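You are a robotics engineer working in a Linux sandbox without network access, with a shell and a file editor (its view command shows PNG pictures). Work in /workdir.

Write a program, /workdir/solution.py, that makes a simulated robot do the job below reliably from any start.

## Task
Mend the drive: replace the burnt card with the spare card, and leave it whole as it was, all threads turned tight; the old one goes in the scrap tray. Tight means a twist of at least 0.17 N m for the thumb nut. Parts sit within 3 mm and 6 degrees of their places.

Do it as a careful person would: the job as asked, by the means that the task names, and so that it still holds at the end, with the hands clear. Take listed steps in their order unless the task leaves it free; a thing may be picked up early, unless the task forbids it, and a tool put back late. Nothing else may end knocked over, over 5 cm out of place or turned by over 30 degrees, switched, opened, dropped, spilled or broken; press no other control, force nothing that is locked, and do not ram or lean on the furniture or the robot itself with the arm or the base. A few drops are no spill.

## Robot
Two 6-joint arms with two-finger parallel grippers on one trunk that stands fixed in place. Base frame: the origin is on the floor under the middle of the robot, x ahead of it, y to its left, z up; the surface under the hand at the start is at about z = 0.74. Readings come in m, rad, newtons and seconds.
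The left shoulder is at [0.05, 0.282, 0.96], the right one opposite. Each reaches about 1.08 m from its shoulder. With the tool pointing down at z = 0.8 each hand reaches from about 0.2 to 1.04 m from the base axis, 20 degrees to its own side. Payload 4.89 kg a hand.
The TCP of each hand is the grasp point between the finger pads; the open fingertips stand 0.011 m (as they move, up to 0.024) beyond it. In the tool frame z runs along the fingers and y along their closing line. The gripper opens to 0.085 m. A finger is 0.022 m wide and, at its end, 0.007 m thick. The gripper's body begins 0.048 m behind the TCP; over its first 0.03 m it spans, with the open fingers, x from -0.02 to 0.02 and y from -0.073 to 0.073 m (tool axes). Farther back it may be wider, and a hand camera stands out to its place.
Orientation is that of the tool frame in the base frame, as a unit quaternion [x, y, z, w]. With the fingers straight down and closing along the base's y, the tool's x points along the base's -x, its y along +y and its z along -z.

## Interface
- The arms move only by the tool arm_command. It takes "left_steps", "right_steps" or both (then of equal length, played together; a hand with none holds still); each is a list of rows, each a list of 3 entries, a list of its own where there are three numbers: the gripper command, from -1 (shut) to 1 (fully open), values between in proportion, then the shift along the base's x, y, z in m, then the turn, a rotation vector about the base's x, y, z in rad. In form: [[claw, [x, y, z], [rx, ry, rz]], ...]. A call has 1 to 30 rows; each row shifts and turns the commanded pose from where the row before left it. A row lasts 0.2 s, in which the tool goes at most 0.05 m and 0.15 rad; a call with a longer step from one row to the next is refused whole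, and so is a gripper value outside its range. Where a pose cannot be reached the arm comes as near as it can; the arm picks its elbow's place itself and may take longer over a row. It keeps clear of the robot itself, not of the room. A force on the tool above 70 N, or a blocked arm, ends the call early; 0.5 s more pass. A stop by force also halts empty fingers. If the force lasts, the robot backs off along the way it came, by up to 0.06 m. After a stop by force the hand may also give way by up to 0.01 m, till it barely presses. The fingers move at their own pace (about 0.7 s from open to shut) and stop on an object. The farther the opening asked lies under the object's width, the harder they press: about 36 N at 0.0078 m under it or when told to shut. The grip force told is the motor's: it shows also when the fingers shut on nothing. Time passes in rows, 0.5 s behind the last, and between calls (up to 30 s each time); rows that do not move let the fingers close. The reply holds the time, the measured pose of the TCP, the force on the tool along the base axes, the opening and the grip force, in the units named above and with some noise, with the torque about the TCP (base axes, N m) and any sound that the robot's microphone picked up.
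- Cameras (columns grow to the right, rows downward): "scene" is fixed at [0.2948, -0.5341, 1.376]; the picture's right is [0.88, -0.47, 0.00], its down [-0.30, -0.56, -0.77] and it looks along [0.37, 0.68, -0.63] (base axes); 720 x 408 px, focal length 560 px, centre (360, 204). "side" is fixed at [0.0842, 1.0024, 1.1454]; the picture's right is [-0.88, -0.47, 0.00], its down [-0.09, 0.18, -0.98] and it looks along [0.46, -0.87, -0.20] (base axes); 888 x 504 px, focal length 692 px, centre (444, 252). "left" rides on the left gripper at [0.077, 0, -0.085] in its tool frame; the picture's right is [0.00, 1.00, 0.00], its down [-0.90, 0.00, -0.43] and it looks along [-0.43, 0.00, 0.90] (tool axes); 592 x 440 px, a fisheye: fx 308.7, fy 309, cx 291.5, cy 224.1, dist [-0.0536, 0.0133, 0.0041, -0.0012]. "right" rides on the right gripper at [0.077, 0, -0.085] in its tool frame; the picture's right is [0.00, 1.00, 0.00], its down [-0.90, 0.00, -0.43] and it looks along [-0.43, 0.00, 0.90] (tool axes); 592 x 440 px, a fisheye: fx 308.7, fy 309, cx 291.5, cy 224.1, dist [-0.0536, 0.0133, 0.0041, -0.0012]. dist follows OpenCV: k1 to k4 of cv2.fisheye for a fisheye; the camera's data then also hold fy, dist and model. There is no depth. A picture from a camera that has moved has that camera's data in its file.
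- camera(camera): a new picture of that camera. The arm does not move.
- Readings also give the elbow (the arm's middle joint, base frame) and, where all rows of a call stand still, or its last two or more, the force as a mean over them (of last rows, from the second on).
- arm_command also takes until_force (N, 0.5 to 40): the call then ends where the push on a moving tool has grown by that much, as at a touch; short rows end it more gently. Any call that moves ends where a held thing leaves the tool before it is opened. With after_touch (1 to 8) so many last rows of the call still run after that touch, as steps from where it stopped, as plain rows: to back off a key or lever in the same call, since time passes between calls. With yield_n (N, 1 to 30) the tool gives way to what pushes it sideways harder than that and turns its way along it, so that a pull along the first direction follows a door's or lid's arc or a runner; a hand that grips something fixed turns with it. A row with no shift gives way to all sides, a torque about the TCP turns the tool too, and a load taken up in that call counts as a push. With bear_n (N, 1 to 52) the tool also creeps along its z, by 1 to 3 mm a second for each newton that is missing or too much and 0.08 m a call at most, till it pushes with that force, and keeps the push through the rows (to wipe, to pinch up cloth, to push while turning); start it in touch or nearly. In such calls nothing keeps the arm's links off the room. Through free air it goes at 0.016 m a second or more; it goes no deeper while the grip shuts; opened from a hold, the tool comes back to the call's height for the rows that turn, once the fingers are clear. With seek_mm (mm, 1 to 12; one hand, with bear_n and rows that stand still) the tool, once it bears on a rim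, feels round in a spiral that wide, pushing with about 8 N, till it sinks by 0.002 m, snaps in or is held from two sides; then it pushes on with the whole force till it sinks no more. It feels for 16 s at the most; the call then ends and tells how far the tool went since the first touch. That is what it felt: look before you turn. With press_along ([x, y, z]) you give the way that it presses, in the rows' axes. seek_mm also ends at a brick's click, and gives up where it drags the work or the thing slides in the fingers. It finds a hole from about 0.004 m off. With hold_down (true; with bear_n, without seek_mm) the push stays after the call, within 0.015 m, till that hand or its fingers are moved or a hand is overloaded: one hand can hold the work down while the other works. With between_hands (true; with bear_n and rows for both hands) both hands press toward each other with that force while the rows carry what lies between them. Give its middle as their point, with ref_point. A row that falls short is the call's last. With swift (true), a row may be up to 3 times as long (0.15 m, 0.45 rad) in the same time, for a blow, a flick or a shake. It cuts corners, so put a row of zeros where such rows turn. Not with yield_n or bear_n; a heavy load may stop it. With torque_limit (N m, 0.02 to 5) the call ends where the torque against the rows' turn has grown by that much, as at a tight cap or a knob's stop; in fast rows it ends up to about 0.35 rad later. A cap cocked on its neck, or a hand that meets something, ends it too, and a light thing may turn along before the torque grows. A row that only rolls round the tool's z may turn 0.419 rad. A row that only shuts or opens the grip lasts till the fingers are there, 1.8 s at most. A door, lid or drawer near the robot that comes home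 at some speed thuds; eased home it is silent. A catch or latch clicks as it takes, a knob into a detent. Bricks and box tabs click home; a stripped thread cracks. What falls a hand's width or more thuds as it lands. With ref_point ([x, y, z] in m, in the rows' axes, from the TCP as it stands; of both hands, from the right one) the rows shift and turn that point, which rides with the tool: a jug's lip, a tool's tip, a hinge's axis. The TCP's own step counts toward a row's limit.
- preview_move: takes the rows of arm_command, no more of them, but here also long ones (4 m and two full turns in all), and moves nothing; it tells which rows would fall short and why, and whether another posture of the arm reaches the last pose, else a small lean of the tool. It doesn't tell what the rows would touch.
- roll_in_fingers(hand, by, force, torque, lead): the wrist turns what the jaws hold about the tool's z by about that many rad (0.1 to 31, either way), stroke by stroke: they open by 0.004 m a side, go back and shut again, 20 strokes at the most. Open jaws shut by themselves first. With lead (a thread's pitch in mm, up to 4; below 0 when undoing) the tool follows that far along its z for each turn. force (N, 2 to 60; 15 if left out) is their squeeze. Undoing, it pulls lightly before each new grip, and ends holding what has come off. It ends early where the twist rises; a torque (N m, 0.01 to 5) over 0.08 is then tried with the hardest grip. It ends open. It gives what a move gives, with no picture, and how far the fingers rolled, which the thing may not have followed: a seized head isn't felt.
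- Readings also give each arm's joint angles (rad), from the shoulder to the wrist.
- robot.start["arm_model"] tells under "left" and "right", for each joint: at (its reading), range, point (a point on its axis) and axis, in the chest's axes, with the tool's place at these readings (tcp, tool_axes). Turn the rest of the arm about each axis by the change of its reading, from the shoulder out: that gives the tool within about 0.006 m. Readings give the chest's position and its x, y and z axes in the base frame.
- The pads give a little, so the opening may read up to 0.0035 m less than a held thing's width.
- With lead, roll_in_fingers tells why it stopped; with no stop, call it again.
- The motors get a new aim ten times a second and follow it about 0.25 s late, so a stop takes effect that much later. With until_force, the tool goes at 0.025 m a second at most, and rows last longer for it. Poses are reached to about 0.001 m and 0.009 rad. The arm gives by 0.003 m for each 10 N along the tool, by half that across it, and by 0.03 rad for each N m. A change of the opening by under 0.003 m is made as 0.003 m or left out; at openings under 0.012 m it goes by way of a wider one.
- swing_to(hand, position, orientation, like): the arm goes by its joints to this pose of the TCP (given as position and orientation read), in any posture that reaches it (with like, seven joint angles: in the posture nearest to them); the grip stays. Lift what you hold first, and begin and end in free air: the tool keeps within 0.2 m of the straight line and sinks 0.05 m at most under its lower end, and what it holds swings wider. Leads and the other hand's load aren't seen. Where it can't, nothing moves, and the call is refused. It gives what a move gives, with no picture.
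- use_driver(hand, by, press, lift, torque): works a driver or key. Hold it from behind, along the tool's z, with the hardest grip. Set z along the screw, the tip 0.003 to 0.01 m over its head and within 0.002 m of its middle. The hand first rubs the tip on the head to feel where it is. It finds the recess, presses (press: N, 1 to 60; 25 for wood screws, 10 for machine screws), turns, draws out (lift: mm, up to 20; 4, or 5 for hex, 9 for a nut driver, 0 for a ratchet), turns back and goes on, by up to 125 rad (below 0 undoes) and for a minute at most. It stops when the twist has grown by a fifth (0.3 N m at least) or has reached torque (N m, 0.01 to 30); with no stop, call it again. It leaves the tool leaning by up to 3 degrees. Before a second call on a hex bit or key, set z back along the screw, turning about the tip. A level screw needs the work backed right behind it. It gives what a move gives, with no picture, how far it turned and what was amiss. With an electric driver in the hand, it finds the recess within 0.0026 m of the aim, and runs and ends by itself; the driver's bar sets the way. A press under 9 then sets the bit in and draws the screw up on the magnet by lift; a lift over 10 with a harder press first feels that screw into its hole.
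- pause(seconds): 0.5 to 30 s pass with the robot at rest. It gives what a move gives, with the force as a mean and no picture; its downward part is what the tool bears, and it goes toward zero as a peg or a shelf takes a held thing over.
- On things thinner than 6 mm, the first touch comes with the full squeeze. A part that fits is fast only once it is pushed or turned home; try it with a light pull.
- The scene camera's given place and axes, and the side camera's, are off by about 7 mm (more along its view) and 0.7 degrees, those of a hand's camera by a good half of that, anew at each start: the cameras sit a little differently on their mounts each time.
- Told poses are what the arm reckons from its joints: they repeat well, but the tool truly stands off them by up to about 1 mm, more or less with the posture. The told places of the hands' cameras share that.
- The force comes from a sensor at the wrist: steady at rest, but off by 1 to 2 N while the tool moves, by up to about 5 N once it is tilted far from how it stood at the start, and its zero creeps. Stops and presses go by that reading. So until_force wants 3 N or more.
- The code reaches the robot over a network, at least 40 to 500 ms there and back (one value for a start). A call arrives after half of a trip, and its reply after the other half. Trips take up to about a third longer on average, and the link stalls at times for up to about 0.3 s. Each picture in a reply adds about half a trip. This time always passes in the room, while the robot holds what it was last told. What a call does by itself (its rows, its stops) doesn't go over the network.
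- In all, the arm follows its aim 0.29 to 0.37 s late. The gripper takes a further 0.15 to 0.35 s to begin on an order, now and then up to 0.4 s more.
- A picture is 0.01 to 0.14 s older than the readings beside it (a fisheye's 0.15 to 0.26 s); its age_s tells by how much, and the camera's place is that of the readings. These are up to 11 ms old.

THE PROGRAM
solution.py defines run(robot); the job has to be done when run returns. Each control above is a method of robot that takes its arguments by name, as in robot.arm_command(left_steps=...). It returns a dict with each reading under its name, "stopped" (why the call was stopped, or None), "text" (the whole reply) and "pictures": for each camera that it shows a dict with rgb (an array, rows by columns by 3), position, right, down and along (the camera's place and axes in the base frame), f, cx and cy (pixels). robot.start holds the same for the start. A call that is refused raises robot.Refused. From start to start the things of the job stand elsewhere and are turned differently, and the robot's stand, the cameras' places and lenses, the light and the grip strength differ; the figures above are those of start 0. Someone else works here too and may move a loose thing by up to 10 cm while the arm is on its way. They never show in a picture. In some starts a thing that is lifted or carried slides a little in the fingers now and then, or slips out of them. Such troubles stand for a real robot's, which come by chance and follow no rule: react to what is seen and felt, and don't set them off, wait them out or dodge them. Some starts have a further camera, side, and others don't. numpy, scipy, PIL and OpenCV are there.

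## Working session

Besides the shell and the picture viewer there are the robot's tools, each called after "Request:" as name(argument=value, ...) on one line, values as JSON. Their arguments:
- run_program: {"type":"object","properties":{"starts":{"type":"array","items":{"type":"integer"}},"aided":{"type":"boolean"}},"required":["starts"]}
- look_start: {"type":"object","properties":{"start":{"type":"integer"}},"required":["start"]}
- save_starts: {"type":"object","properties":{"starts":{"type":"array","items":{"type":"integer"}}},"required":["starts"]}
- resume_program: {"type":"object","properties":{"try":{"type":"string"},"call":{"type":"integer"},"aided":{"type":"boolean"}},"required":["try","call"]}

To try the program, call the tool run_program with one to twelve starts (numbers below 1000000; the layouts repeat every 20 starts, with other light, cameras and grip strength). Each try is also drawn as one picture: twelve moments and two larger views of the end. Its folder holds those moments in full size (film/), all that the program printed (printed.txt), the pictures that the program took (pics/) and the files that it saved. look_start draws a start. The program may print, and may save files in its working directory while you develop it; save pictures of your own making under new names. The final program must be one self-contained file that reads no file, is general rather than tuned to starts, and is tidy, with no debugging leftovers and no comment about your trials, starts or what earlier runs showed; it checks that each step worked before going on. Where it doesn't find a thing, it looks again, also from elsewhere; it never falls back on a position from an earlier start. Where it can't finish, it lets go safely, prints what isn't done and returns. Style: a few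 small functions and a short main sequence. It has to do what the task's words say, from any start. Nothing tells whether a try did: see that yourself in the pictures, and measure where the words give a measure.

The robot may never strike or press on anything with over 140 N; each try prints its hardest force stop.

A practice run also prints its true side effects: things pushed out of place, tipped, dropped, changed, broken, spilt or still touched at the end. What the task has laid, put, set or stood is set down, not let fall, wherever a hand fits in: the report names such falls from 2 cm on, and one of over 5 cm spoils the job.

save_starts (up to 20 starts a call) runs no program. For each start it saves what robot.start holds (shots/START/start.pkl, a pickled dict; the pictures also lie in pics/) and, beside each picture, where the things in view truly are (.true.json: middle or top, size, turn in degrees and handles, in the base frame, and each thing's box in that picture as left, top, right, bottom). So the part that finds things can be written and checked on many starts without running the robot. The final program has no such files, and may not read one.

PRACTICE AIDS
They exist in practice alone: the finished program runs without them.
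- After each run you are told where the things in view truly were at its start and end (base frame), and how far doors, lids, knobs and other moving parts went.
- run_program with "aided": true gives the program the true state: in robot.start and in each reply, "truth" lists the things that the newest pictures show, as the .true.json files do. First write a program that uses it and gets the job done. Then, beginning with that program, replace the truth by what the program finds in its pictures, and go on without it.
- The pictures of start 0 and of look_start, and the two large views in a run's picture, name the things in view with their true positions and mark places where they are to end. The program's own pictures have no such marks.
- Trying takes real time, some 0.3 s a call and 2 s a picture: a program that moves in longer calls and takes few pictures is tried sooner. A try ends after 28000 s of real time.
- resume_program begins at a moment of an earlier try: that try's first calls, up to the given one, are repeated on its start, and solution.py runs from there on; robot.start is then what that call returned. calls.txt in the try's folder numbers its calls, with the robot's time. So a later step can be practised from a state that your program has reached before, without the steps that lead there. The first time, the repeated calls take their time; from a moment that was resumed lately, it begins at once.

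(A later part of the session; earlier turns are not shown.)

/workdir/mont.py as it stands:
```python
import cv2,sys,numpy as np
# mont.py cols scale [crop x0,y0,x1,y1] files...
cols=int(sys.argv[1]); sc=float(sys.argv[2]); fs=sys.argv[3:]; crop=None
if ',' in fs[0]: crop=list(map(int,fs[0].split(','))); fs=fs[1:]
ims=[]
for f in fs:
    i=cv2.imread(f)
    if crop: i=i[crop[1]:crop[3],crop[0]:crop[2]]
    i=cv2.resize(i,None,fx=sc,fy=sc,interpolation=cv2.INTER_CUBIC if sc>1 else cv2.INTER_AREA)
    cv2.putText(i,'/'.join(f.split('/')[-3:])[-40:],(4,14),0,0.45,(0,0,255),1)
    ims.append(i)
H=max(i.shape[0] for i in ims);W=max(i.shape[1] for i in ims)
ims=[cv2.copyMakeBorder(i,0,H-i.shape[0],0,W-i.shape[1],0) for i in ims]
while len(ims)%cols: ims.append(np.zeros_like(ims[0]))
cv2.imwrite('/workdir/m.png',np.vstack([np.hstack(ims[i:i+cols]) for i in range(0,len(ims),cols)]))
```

```bash
cd /workdir; for d in runs/01* runs/02*; do echo $d; grep -v '^STOP\|^down' $d/printed.txt | cut -c1-200; done
```

```text
runs/010_start1
    gripped spare card [-0.1  0.2 19.3] -115.0 0 [0.744, 0.795] gap 0.0116 33.9  t 46.5
    lifted spare card [-1.   0.7 19.6] -115.0 0 [0.854, 0.906] gap 0.0116 33.9  t 49.0
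    over spare card [-0.9  0.8 20. ] -90.0 0 [0.853, 0.905] gap 0.0116 33.5  t 51.8
    back spare card [-0.7  0.3 19.4] -115.0 0 [0.769, 0.821] gap 0.0116 33.8  t 56.0
    gripped spare card [ 0.2 -0.1 19.5] -115.0 0 [0.744, 0.796] gap 0.0116 34.3  t 69.9
    lifted spare card [ 0.1 -0.3 19.8] -115.0 0 [0.854, 0.906] gap 0.0116 34.3  t 72.5
    over spare card [-0.5  0.6 19.4] -90.0 0 [0.854, 0.905] gap 0.0116 33.9  t 75.2
    back spare card [-0.   0.1 19.8] -115.0 0 [0.769, 0.821] gap 0.0116 33.5  t 79.4
runs/010_start12
    gripped spare card [ 0.5  0.4 19. ] -85.0 0 [0.744, 0.796] gap 0.0117 39.6  t 48.5
    lifted spare card [ 0.4  0.2 19.6] -85.0 0 [0.855, 0.906] gap 0.0117 40.0  t 51.4
    over spare card [ 0.1  0.  19.5] -90.0 0 [0.854, 0.906] gap 0.0117 40.0  t 54.7
    back spare card [-0.1  0.3 19.5] -85.0 0 [0.769, 0.821] gap 0.0117 39.6  t 59.2
    gripped spare card [ 0.1  0.  19.1] -85.0 0 [0.744, 0.795] gap 0.0117 40.2  t 74.7
    lifted spare card [ 0.1 -0.3 19.7] -85.0 0 [0.854, 0.906] gap 0.0117 39.9  t 77.6
    over spare card [-0.2 -0.2 19.8] -90.0 0 [0.854, 0.906] gap 0.0117 39.4  t 80.7
    back spare card [ 0.2  0.3 19.9] -85.0 0 [0.769, 0.821] gap 0.0117 39.8  t 85.2
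runs/010_start13
    gripped spare card [ 1.6  1.1 20.1] -72.0 0 [0.744, 0.796] gap 0.0115 38.5  t 46.8
    lifted spare card [ 1.7  0.9 20.4] -72.0 0 [0.854, 0.906] gap 0.0115 37.9  t 49.5
    over spare card [ 1.5  0.3 20.3] -90.0 0 [0.854, 0.906] gap 0.0115 37.4  t 52.5
    back spare card [ 1.4  0.2 20.5] -72.0 0 [0.769, 0.821] gap 0.0115 37.7  t 56.8
    gripped spare card [ 0.2  0.6 19.7] -72.0 0 [0.744, 0.796] gap 0.0115 38.2  t 71.8
    lifted spare card [ 0.6  0.5 19.8] -72.0 0 [0.854, 0.906] gap 0.0115 38.1  t 74.4
    over spare card [ 0.7  0.3 19.9] -90.0 0 [0.854, 0.905] gap 0.0115 38.0  t 77.3
    back spare card [ 0.3  0.8 20.1] -72.0 0 [0.769, 0.821] gap 0.0115 38.2  t 81.6
runs/010_start15
    gripped spare card [-0.2  0.  19.6] -127.0 0 [0.744, 0.795] gap 0.0115 43.5  t 42.4
    lifted spare card [-0.2 -0.4 19.8] -127.0 0 [0.855, 0.906] gap 0.0115 44.1  t 44.9
    over spare card [-0.1  0.2 23.6] -90.0 0 [0.85, 0.902] gap 0.0115 43.8  t 47.7
    back spare card [-0.3  0.4 23.6] -127.0 0 [0.765, 0.817] gap 0.0115 43.3  t 51.9
    gripped spare card [-1.4  0.1 19.6] -127.0 0 [0.744, 0.795] gap 0.0115 43.8  t 65.0
    lifted spare card [-1.   0.4 19.9] -127.0 0 [0.854, 0.906] gap 0.0115 43.8  t 67.4
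    over spare card [-1.1  0.4 20.2] -90.0 0 [0.855, 0.906] gap 0.0115 44.1  t 70.2
    back spare card [-1.6  0.1 19.4] -127.0 0 [0.77, 0.822] gap 0.0115 43.9  t 74.5
runs/010_start16
    gripped spare card [-0.3 -0.4 19.8] -97.0 0 [0.744, 0.795] gap 0.0115 41.5  t 54.6
    lifted spare card [-0.3 -0.4 20.1] -97.0 0 [0.854, 0.906] gap 0.0115 42.1  t 58.1
    over spare card [-0.1 -0.7 19.9] -90.0 0 [0.854, 0.906] gap 0.0115 41.6  t 61.6
    back spare card [ 0.5  0.4 20.3] -97.0 0 [0.77, 0.821] gap 0.0115 41.4  t 66.8
    gripped spare card [-0.3 -0.5 19.4] -97.0 0 [0.744, 0.795] gap 0.0115 41.9  t 84.5
    lifted spare card [-0.6 -0.2 19.6] -97.0 0 [0.854, 0.905] gap 0.0115 41.4  t 88.0
    over spare card [-0.3 -0.4 19.5] -90.0 0 [0.854, 0.905] gap 0.0115 41.9  t 91.5
    back spare card [-0.1 -0.2 20. ] -97.0 0 [0.769, 0.821] gap 0.0115 42.1  t 96.7
runs/010_start17
    gripped spare card [-0.4  0.9 19.2] -120.0 0 [0.744, 0.795] gap 0.0116 46.7  t 44.3
    lifted spare card [-0.2  0.8 19.5] -120.0 0 [0.854, 0.906] gap 0.0116 46.5  t 47.0
    over spare card [ 0.2  0.3 18.9] -90.0 0 [0.854, 0.905] gap 0.0116 47.0  t 49.8
    back spare card [-0.4  0.1 19.4] -120.0 0 [0.769, 0.821] gap 0.0116 46.5  t 54.2
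    gripped spare card [-0.7  0.5 19.7] -120.0 0 [0.744, 0.795] gap 0.0116 46.5  t 68.6
    lifted spare card [-0.4  0.6 19.6] -120.0 0 [0.854, 0.906] gap 0.0116 47.3  t 71.2
    over spare card [-0.8  0.3 19.6] -90.0 0 [0.854, 0.905] gap 0.0116 47.3  t 74.1
    back spare card [-0.2  1.1 19.6] -120.0 0 [0.769, 0.82] gap 0.0116 46.9  t 78.4
runs/010_start19
    gripped spare card [ 0.7  1.  19.9] -99.0 0 [0.744, 0.795] gap 0.0117 39.6  t 40.1
    lifted spare card [ 0.4  0.  20.3] -99.0 0 [0.854, 0.906] gap 0.0117 40.4  t 42.4
    over spare card [-0.1  0.8 20.4] -90.0 0 [0.854, 0.906] gap 0.0117 39.7  t 46.8
    back spare card [ 0.4  0.7 20.4] -99.0 0 [0.769, 0.821] gap 0.0117 40.6  t 50.6
    gripped spare card [ 0.5  0.9 19.3] -99.0 0 [0.744, 0.795] gap 0.0117 40.4  t 63.1
    lifted spare card [ 0.5  0.4 19.8] -99.0 0 [0.855, 0.906] gap 0.0117 40.0  t 65.3
    over spare card [ 0.1  0.7 19.7] -90.0 0 [0.854, 0.906] gap 0.0117 39.6  t 67.9
    back spare card [ 0.3  1.  19.1] -99.0 0 [0.77, 0.821] gap 0.0117 40.5  t 71.8
runs/010_start2
    gripped spare card [ 0.1 -0.5 19.1] -91.0 0 [0.744, 0.796] gap 0.0116 44.5  t 40.5
    lifted spare card [ 0.2 -0.6 19.9] -91.0 0 [0.855, 0.906] gap 0.0116 44.7  t 42.8
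    over spare card [-0.1  0.1 19.4] -90.0 0 [0.854, 0.906] gap 0.0116 44.8  t 45.4
    back spare card [ 0.5 -0.5 19.2] -91.0 0 [0.77, 0.822] gap 0.0116 44.6  t 49.2
    gripped spare card [ 0.5 -0.  18.8] -91.0 0 [0.744, 0.796] gap 0.0116 45.4  t 62.2
    lifted spare card [ 0.5 -0.4 19.5] -91.0 0 [0.855, 0.906] gap 0.0116 44.7  t 64.5
    over spare card [ 1.4  0.2 19.1] -90.0 0 [0.854, 0.906] gap 0.0116 44.8  t 67.3
    back spare card [ 1.3 -0.2 18.9] -91.0 0 [0.77, 0.822] gap 0.0116 45.3  t 71.1
runs/010_start3
    gripped spare card [ 0.9  0.3 19.3] -59.0 0 [0.744, 0.795] gap 0.0115 34.7  t 50.0
    lifted spare card [ 1.4 -0.4 19.4] -59.0 0 [0.854, 0.906] gap 0.0115 35.0  t 52.9
    over spare card [ 1.6 -0.4 19.1] -90.0 0 [0.854, 0.905] gap 0.0115 34.7  t 56.0
    back spare card [ 0.9  0.2 19.7] -59.0 0 [0.769, 0.821] gap 0.0115 34.7  t 60.5
    gripped spare card [ 1.8  0.4 19.4] -59.0 0 [0.744, 0.796] gap 0.0115 35.4  t 75.7
    lifted spare card [ 1.1 -0.  19.1] -59.0 0 [0.855, 0.906] gap 0.0115 35.2  t 78.5
    over spare card [ 1.7 -0.2 19.8] -90.0 0 [0.854, 0.906] gap 0.0115 34.9  t 81.5
    back spare card [ 1.6 -0.5 19. ] -59.0 0 [0.77, 0.821] gap 0.0115 34.6  t 86.1
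runs/010_start5
    gripped spare card [ 0.6  0.4 19.9] -94.0 0 [0.744, 0.795] gap 0.0115 38.8  t 45.6
    lifted spare card [ 0.6  0.3 19.9] -94.0 0 [0.854, 0.905] gap 0.0115 38.8  t 48.2
    over spare card [ 0.6  0.4 20.4] -90.0 0 [0.854, 0.906] gap 0.0115 39.1  t 51.1
    back spare card [ 0.5  0.8 20.6] -94.0 0 [0.77, 0.821] gap 0.0115 38.9  t 55.3
    gripped spare card [ 0.5  0.5 19.6] -94.0 1 [0.744, 0.796] gap 0.0115 38.6  t 69.6
    lifted spare card [ 0.5  0.1 20. ] -94.0 0 [0.854, 0.906] gap 0.0115 38.9  t 72.2
    over spare card [-0.2  0.7 19.9] -90.0 0 [0.854, 0.906] gap 0.0115 38.5  t 75.1
    back spare card [ 0.4 -0.  19. ] -94.0 1 [0.77, 0.821] gap 0.0115 39.0  t 79.4
runs/010_start7
    gripped spare card [ 0.4 -0.5 18.7] -59.0 0 [0.744, 0.796] gap 0.0115 39.9  t 52.0
    lifted spare card [-0.6 -0.3 19. ] -59.0 0 [0.854, 0.906] gap 0.0115 40.0  t 55.2
    over spare card [ 0.1 -0.5 18.8] -90.0 0 [0.854, 0.906] gap 0.0115 39.8  t 58.5
    back spare card [ 0.1 -0.6 18.5] -59.0 0 [0.77, 0.821] gap 0.0115 39.7  t 63.4
    gripped spare card [-0.  -1.  19.4] -59.0 0 [0.744, 0.795] gap 0.0115 40.0  t 79.8
    lifted spare card [-0.  -0.7 19.1] -59.0 0 [0.855, 0.906] gap 0.0115 39.7  t 82.9
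    over spare card [-0.2 -0.8 19.4] -90.0 0 [0.854, 0.906] gap 0.0115 39.9  t 86.3
    back spare card [-0.3 -0.2 19. ] -59.0 0 [0.77, 0.822] gap 0.0115 39.7  t 91.2
runs/010_start9
    gripped spare card [-0.   0.3 19.3] -98.0 0 [0.744, 0.796] gap 0.0116 36.0  t 42.4
    lifted spare card [ 0.2  0.2 20. ] -98.0 0 [0.855, 0.906] gap 0.0116 35.8  t 44.8
    over spare card [-0.2 -0.4 19.9] -90.0 0 [0.855, 0.906] gap 0.0116 35.8  t 47.5
    back spare card [-0.4  0.4 19.7] -98.0 0 [0.769, 0.821] gap 0.0116 36.0  t 51.6
    gripped spare card [-0.5 -0.4 19.4] -98.0 0 [0.744, 0.796] gap 0.0116 35.4  t 65.1
    lifted spare card [-0.5 -0.5 20. ] -98.0 0 [0.855, 0.906] gap 0.0116 35.8  t 67.6
    over spare card [-0.5 -0.1 19.8] -90.0 0 [0.854, 0.906] gap 0.0116 36.1  t 70.2
    back spare card [-0.3 -0.5 19.9] -98.0 0 [0.769, 0.821] gap 0.0116 35.3  t 74.1
runs/02*grep: runs/02*/printed.txt: No such file or directory
```

```bash
cd /workdir/runs; python3 ../mont.py 4 0.8 010_start{1,2,3,5,7,9,12,13,15,16,17,19}/surveyR.png
```

```text
(no output)
```

View /workdir/m.png

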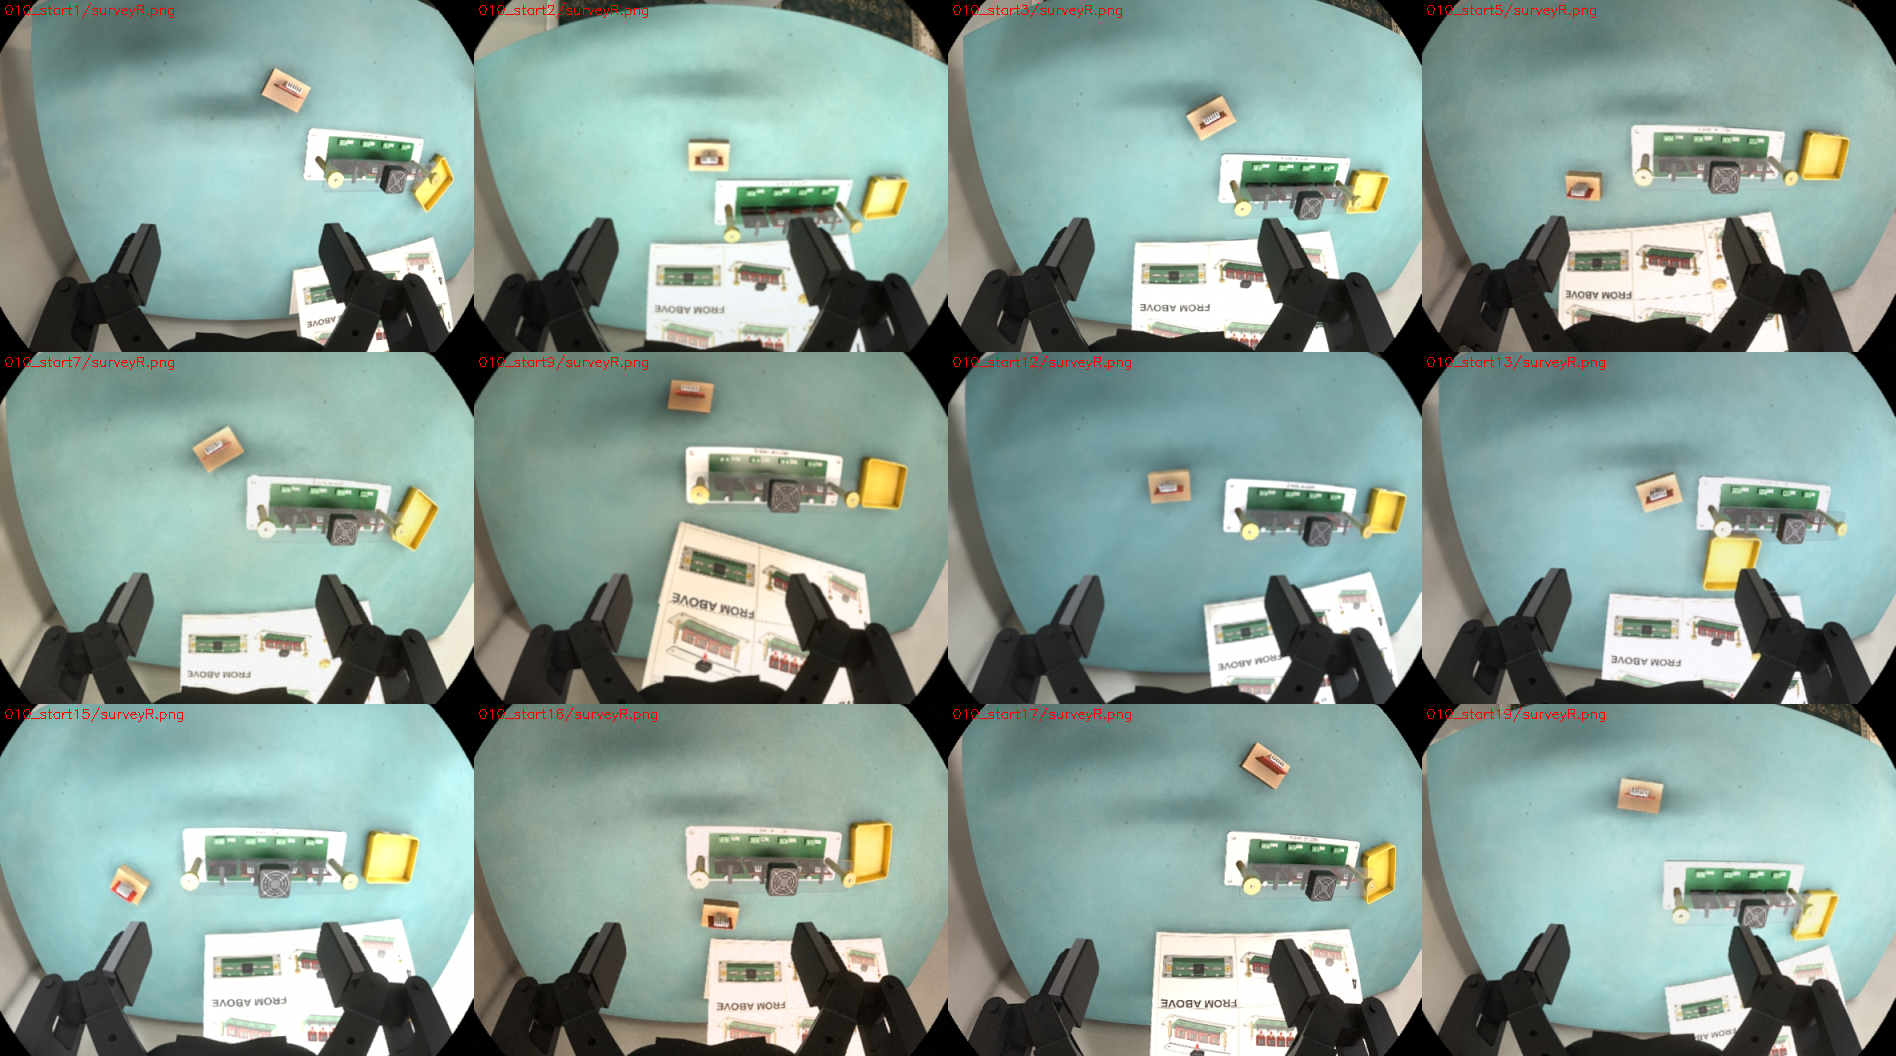

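```bash
cd /workdir/runs; python3 - <<'E'
import pickle,numpy as np,glob
from scipy.spatial.transform import Rotation as Rot
np.set_printoptions(suppress=True,precision=2,linewidth=150)
for s in (1,2,3,9,17):
  for n in ('surveyR','cal1','cal3','h2_0'):
    p=pickle.load(open(f'010_start{s}/{n}.pkl','rb')); R=Rot.from_quat(p['quat'])
    print(s,n,R.inv().apply(p['position']-p['tcp'])*1000,np.degrees((R.inv()*Rot.from_matrix(np.c_[p['right'],p['down'],p['along']])).as_euler('xyz')),p['f'],p['cx'],p['age_s'])
E
python3 ../mont.py 4 0.8 010_start{1,2,15,17}/cal1.png  010_start{1,2,15,17}/cal4.png 010_start{1,2,15,17}/h1_0.png
```

```text
1 surveyR [ 78.4  -0.5 -84. ] [-25.61  -0.03  90.1 ] 308.7 291.5 0.177
1 cal1 [ 77.35   1.58 -84.23] [-25.42  -0.09  90.09] 308.7 291.5 0.186
1 cal3 [ 76.36  -1.69 -84.22] [-25.5    0.07  90.1 ] 308.7 291.5 0.195
1 h2_0 [ 78.02   1.03 -84.25] [-25.54  -0.02  90.16] 308.7 291.5 0.188
2 surveyR [ 75.8   0.  -84.4] [-25.58  -0.04  89.98] 308.7 291.5 0.233
2 cal1 [ 76.94  -1.08 -84.03] [-25.43  -0.12  89.95] 308.7 291.5 0.242
2 cal3 [ 76.44   1.01 -84.23] [-25.53   0.11  90.05] 308.7 291.5 0.221
2 h2_0 [ 77.2   -1.35 -84.39] [-25.43  -0.16  89.92] 308.7 291.5 0.226
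3 surveyR [ 76.4   1.7 -84.2] [-25.56   0.03  90.01] 308.7 291.5 0.207
3 cal1 [ 75.42  -0.33 -84.13] [-25.41  -0.04  89.95] 308.7 291.5 0.213
3 cal3 [ 78.4    0.38 -84.1 ] [-25.53   0.12  89.95] 308.7 291.5 0.2
3 h2_0 [ 76.08  -1.24 -84.09] [-25.53  -0.01  89.96] 308.7 291.5 0.207
9 surveyR [ 78.1  -0.1 -84.1] [-25.48  -0.    90.03] 308.7 291.5 0.18
9 cal1 [ 77.06   1.08 -84.42] [-25.47   0.02  90.06] 308.7 291.5 0.184
9 cal3 [ 76.46  -1.42 -84.62] [-25.35   0.05  89.99] 308.7 291.5 0.182
9 h2_0 [ 77.04   1.25 -84.3 ] [-25.58   0.01  90.03] 308.7 291.5 0.176
17 surveyR [ 76.5  -1.1 -84.3] [-25.46   0.07  90.08] 308.7 291.5 0.228
17 cal1 [ 77.64  -0.2  -84.33] [-25.59   0.06  90.08] 308.7 291.5 0.197
17 cal3 [ 75.8    0.29 -84.5 ] [-25.33  -0.05  90.05] 308.7 291.5 0.214
17 h2_0 [ 77.52  -0.75 -84.05] [-25.65   0.    90.03] 308.7 291.5 0.211
```

View /workdir/m.png

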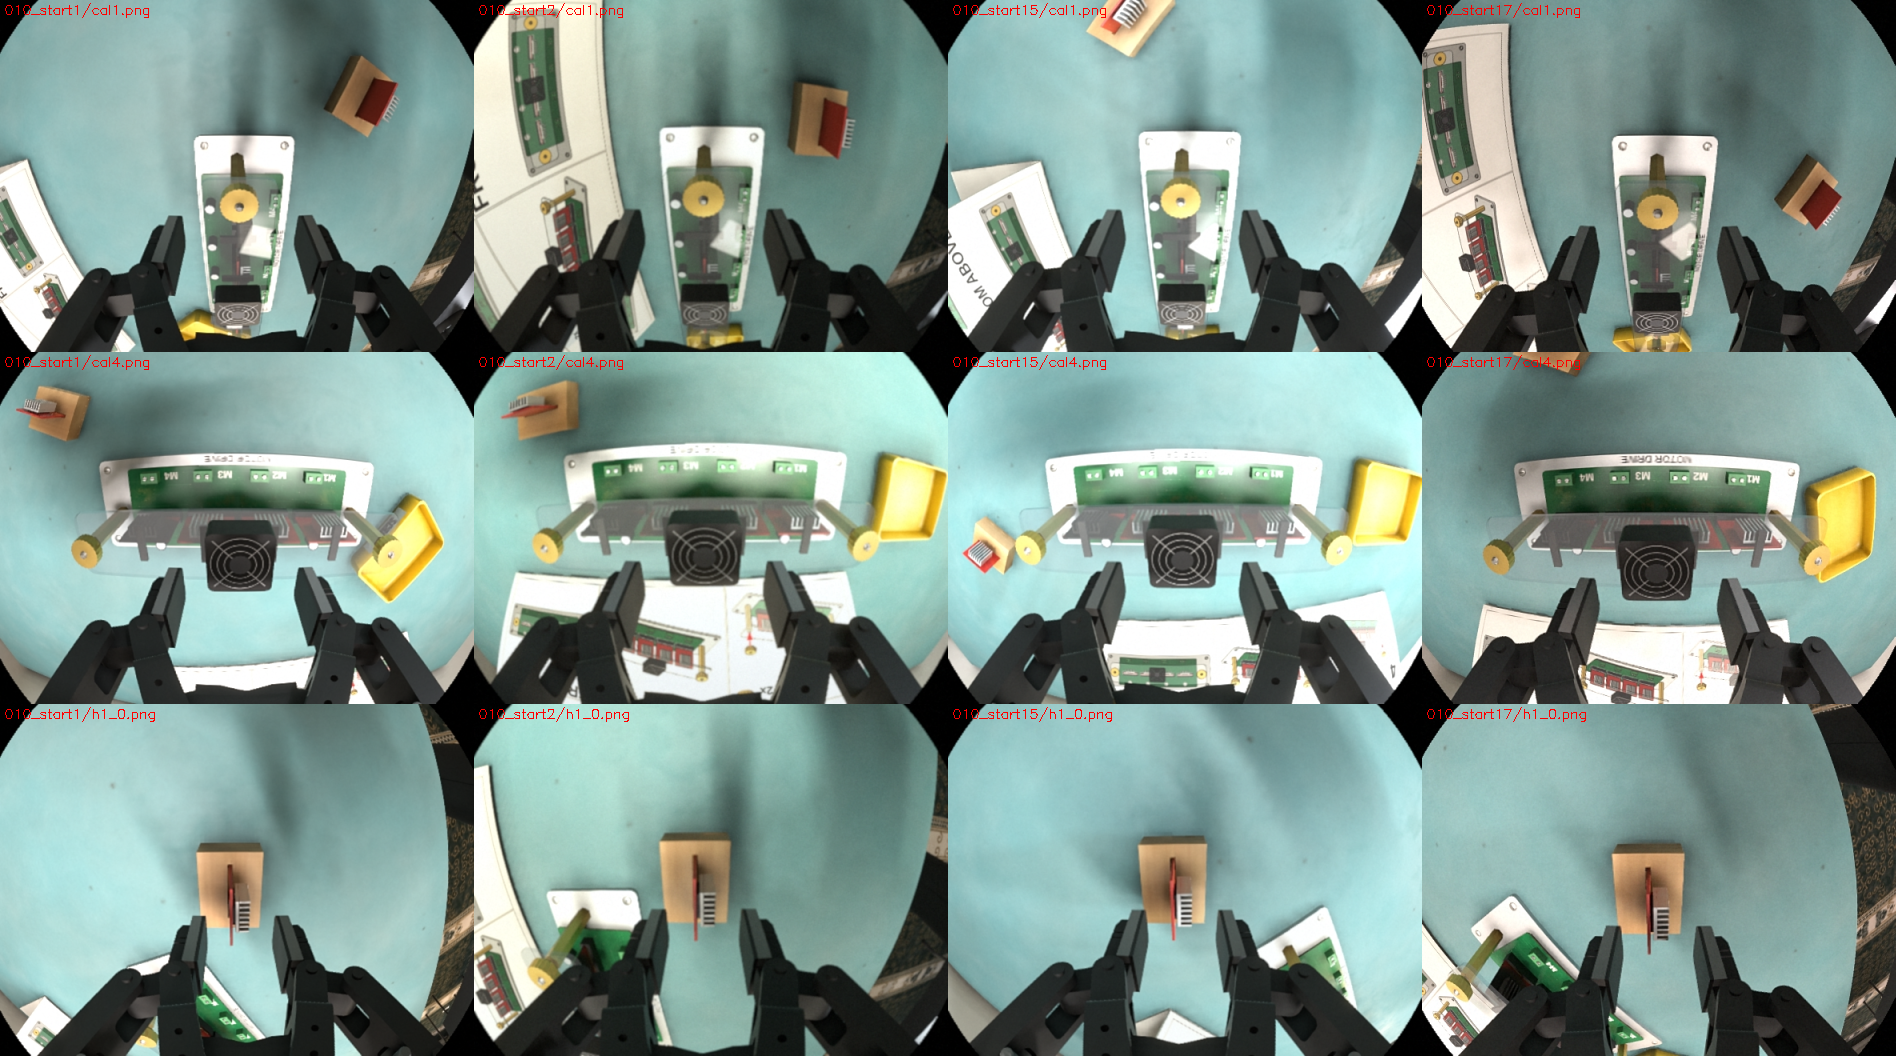

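```bash
cd /workdir && ls && cat lib0.py && cat mont.py && cat summ.py && ls runs && python3 summ.py
```

```text
lib0.py
m.png
mont.py
pics
runs
shots
solution.py
start0
summ.py
import numpy as np, cv2, json, pickle
from scipy.spatial.transform import Rotation as Rot
np.set_printoptions(suppress=True)
DOWN = Rot.from_quat([0,1,0,0])
Z=[0,0,0]
def cl(g): return float(np.clip(g/0.0425-1,-1,1))
def ori(yaw=0.0, pitch=0.0):
    return Rot.from_euler('z', yaw, degrees=True)*Rot.from_euler('y', pitch, degrees=True)*DOWN
class Arm:
    def __init__(s, robot, hand, claw=1.0):
        s.r=robot; s.h=hand; s.last=robot.start; s.claw=claw; s.sync()
    @property
    def mp(s): return np.array(s.last[s.h+'_position'])
    @property
    def mR(s): return Rot.from_quat(s.last[s.h+'_orientation'])
    @property
    def F(s): return np.array(s.last.get(s.h+'_mean force',s.last[s.h+'_wrist_force']))
    def sync(s): s.p=s.mp; s.R=s.mR
    def rows(s, rows, **k):
        s.last=s.r.arm_command(**{s.h+'_steps':rows}, **k)
        p0=s.p
        for _,d,w in rows: s.p=s.p+d; s.R=Rot.from_rotvec(w)*s.R
        if s.last['stopped']:
            d=s.p-p0
            if d@d>0: s.p=p0+d*((s.mp-p0)@d)/(d@d)
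        if 'bear_n' in k: s.sync()
        return s.last
    def go(s, p=None, R=None, claw=None, step=0.04, still=0, **k):
        if claw is not None: s.claw=claw
        d=np.zeros(3) if p is None else np.array(p)-s.p
        w=np.zeros(3) if R is None else (R*s.R.inv()).as_rotvec()
        n=max(1,int(np.ceil(max(np.linalg.norm(d)/step, np.linalg.norm(w)/0.14))))
        rows=[[s.claw,(d/n).tolist(),(w/n).tolist()]]*n+[[s.claw,Z,Z]]*still
        while rows:
            r=s.rows(rows[:30], **k); rows=rows[30:]
            if r['stopped']: print('STOP',r['stopped'][:90]); break
        return r
    def fine(s,p,R,n=3):
        s.go(p,R,still=1)
        for i in range(n):
            e=np.array(p)-s.mp; w=(R*s.mR.inv()).as_rotvec()
            if np.linalg.norm(e)<0.0003 and np.linalg.norm(w)<0.003: break
            s.rows([[s.claw,(0.8*e).tolist(),(0.8*w).tolist()],[s.claw,Z,Z]])
        s.p=np.array(p); s.R=R
    def grip(s,g):
        s.claw=cl(g); return s.rows([[s.claw,Z,Z]])
    def look(s,name,cam=None):
        cam=cam or s.h
        s.rows([[s.claw,Z,Z]]); r=s.r.camera(camera=cam); pic=r['pictures'][cam]; s.last=dict(s.last,truth=r.get('truth')); r=s.last
        pic=dict(pic,tcp=s.mp,quat=s.mR.as_quat(),truth=r.get('truth'),gap=r[s.h+'_finger_gap'])
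        pickle.dump(pic,open(name+'.pkl','wb'))
        cv2.imwrite(name+'.png',pic['rgb'][...,::-1])
        return pic
    def say(s,t=''):
        r=s.last;h=s.h
        print(t,'t',r['time'],'p',r[h+'_position'],'rv',np.round((s.mR*DOWN.inv()).as_rotvec(),3),'F',s.F,'T',r[h+'_wrist_torque'],'gap',r[h+'_finger_gap'],'gf',r[h+'_grasp_force'],{k:v for k,v in r.items() if not k.startswith(('left','right','chest','stopped')) and k not in('text','time','truth','pictures','stopped')} or '',(r['stopped'] or '')[:150])
    def tr(s,name):
        print('   ',name,[(t['centre'],t['yaw'],t['tilt'],t['foot_top_z']) for t in find(s.last,name)])
def find(r,name):
    return [t for t in r['truth'] if t['name']==name and 'centre' in t]
import cv2,sys,numpy as np
# mont.py cols scale [crop x0,y0,x1,y1] files...
cols=int(sys.argv[1]); sc=float(sys.argv[2]); fs=sys.argv[3:]; crop=None
if ',' in fs[0]: crop=list(map(int,fs[0].split(','))); fs=fs[1:]
ims=[]
for f in fs:
    i=cv2.imread(f)
    if crop: i=i[crop[1]:crop[3],crop[0]:crop[2]]
    i=cv2.resize(i,None,fx=sc,fy=sc,interpolation=cv2.INTER_CUBIC if sc>1 else cv2.INTER_AREA)
    cv2.putText(i,'/'.join(f.split('/')[-3:])[-40:],(4,14),0,0.45,(0,0,255),1)
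    ims.append(i)
H=max(i.shape[0] for i in ims);W=max(i.shape[1] for i in ims)
ims=[cv2.copyMakeBorder(i,0,H-i.shape[0],0,W-i.shape[1],0) for i in ims]
while len(ims)%cols: ims.append(np.zeros_like(ims[0]))
cv2.imwrite('/workdir/m.png',np.vstack([np.hstack(ims[i:i+cols]) for i in range(0,len(ims),cols)]))
import json,glob,pickle,numpy as np,sys
for s in (map(int,sys.argv[1:]) if len(sys.argv)>1 else range(20)):
    d=pickle.load(open(f'shots/{s}/start.pkl','rb'))
    T={}
    for f in glob.glob(f'shots/{s}/pics/*.true.json'):
        for t in json.load(open(f))['things']:
            if 'centre' in t: T[t['name']]=t
    g=lambda n:(f"{T[n]['centre'][0]:.3f},{T[n]['centre'][1]:+.3f},{T[n]['yaw']:.0f}" if n in T else None)
    print(s,len(d['pictures']),'cov',g('fan cover'),T['fan cover']['centre'][2],'burnt',g('burnt card'),'hold',g('card holder'),'tray',g('scrap tray'),'leaf',g('leaflet'),'L',np.round(d['left_position'],2),'R',np.round(d['right_position'],2), d['pictures']['right']['f'],d['pictures']['right']['rgb'].shape)
002_start0
003_start0
004_start0
005_start0
006_start0
007_start0
008_start0
009_start0
010_start1
010_start12
010_start13
010_start15
010_start16
010_start17
010_start19
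010_start2
010_start3
010_start5
010_start7
010_start9
0 4 cov 0.609,+0.000,-90 0.82 burnt 0.604,-0.069,-90 hold 0.694,-0.155,-103 tray 0.695,+0.143,94 leaf 0.925,+0.055,-88 L [0.68 0.24 1.03] R [ 0.53 -0.19  1.06] 308.7 (440, 592, 3)
1 4 cov 0.609,+0.100,-90 0.82 burnt 0.604,+0.031,-90 hold 0.497,-0.076,-115 tray 0.651,+0.291,-38 leaf 0.942,+0.201,-84 L [0.65 0.35 1.1 ] R [ 0.55 -0.11  1.1 ] 308.7 (440, 592, 3)
2 4 cov 0.709,+0.000,-90 0.82 burnt 0.704,-0.069,-90 hold 0.610,-0.144,-91 tray 0.694,+0.230,-90 leaf 0.888,-0.046,-89 L [0.53 0.17 1.11] R [ 0.59 -0.2   1.09] 308.7 (440, 592, 3)
3 4 cov 0.659,+0.050,-90 0.82 burnt 0.654,-0.019,-90 hold 0.546,-0.103,-59 tray 0.677,+0.248,88 leaf None L [0.5  0.26 1.12] R [ 0.53 -0.19  1.1 ] 308.7 (440, 592, 3)
4 4 cov 0.659,+0.000,-90 0.82 burnt 0.654,-0.069,-90 hold 0.621,-0.207,-91 tray 0.644,+0.230,-90 leaf 0.905,+0.029,-101 L [0.6  0.23 1.06] R [ 0.6  -0.28  1.07] 308.7 (440, 592, 3)
5 4 cov 0.609,-0.050,-90 0.82 burnt 0.604,-0.119,-90 hold 0.659,-0.268,-94 tray 0.594,+0.180,-90 leaf 0.840,-0.111,-83 L [0.57 0.23 1.02] R [ 0.62 -0.28  1.12] 308.7 (440, 592, 3)
6 4 cov 0.609,+0.000,-90 0.82 burnt 0.604,-0.069,-90 hold 0.725,-0.180,-66 tray 0.594,+0.230,-90 leaf None L [0.58 0.25 1.11] R [ 0.53 -0.18  1.07] 308.7 (440, 592, 3)
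7 4 cov 0.609,+0.000,-90 0.82 burnt 0.604,-0.069,-90 hold 0.515,-0.176,-59 tray 0.617,+0.203,159 leaf None L [0.51 0.22 1.12] R [ 0.64 -0.31  1.07] 308.7 (440, 592, 3)
8 4 cov 0.609,-0.050,-90 0.82 burnt 0.604,-0.119,-90 hold 0.630,-0.234,-92 tray 0.614,+0.145,-164 leaf 0.901,-0.043,-75 L [0.6  0.12 1.02] R [ 0.62 -0.34  1.09] 308.7 (440, 592, 3)
9 4 cov 0.559,-0.050,-90 0.82 burnt 0.554,-0.119,-90 hold 0.428,-0.174,-98 tray 0.544,+0.180,-90 leaf 0.784,-0.022,-107 L [0.57 0.2  1.07] R [ 0.69 -0.36  1.02] 308.7 (440, 592, 3)
10 4 cov 0.609,-0.050,-90 0.82 burnt 0.604,-0.119,-90 hold 0.458,-0.273,-111 tray 0.650,+0.138,-15 leaf 0.893,-0.141,-82 L [0.55 0.1  1.12] R [ 0.63 -0.37  1.04] 308.7 (440, 592, 3)
11 4 cov 0.609,+0.000,-90 0.82 burnt 0.604,-0.069,-90 hold 0.598,-0.222,-85 tray 0.594,+0.230,-90 leaf 0.853,+0.125,-92 L [0.58 0.29 1.07] R [ 0.55 -0.32  1.09] 308.7 (440, 592, 3)
12 4 cov 0.609,+0.050,-90 0.82 burnt 0.604,-0.019,-90 hold 0.567,-0.169,-85 tray 0.594,+0.280,-90 leaf 0.879,+0.115,-82 L [0.63 0.28 1.12] R [ 0.67 -0.2   1.03] 308.7 (440, 592, 3)
13 4 cov 0.609,+0.050,-90 0.82 burnt 0.604,-0.019,-90 hold 0.581,-0.144,-72 tray 0.706,-0.016,177 leaf None L [0.66 0.31 1.02] R [ 0.51 -0.23  1.1 ] 308.7 (440, 592, 3)
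14 4 cov 0.609,+0.000,-90 0.82 burnt 0.604,-0.069,-90 hold 0.612,-0.195,-121 tray 0.631,+0.204,-32 leaf None L [0.6  0.29 1.12] R [ 0.54 -0.32  1.04] 308.7 (440, 592, 3)
15 4 cov 0.609,-0.100,-90 0.82 burnt 0.604,-0.169,-90 hold 0.649,-0.336,-127 tray 0.594,+0.130,-90 leaf 0.842,+0.007,-87 L [0.56 0.07 1.1 ] R [ 0.56 -0.33  1.12] 308.7 (440, 592, 3)
16 4 cov 0.609,-0.050,-90 0.82 burnt 0.604,-0.119,-90 hold 0.708,-0.128,-97 tray 0.584,+0.148,-170 leaf 0.881,+0.059,-95 L [0.56 0.21 1.08] R [ 0.59 -0.3   1.11] 308.7 (440, 592, 3)
17 4 cov 0.609,+0.050,-90 0.82 burnt 0.604,-0.019,-90 hold 0.453,-0.032,-120 tray 0.614,+0.252,-158 leaf 0.845,+0.010,-92 L [0.65 0.32 1.06] R [ 0.54 -0.17  1.06] 308.7 (440, 592, 3)
18 4 cov 0.659,+0.000,-90 0.82 burnt 0.654,-0.069,-90 hold 0.563,-0.189,-86 tray 0.644,+0.230,-90 leaf 0.912,+0.009,-73 L [0.61 0.25 1.03] R [ 0.52 -0.2   1.11] 308.7 (440, 592, 3)
19 4 cov 0.659,+0.000,-90 0.82 burnt 0.654,-0.069,-90 hold 0.502,-0.169,-99 tray 0.714,+0.189,-1 leaf None L [0.53 0.19 1.04] R [ 0.51 -0.24  1.09] 308.7 (440, 592, 3)
```

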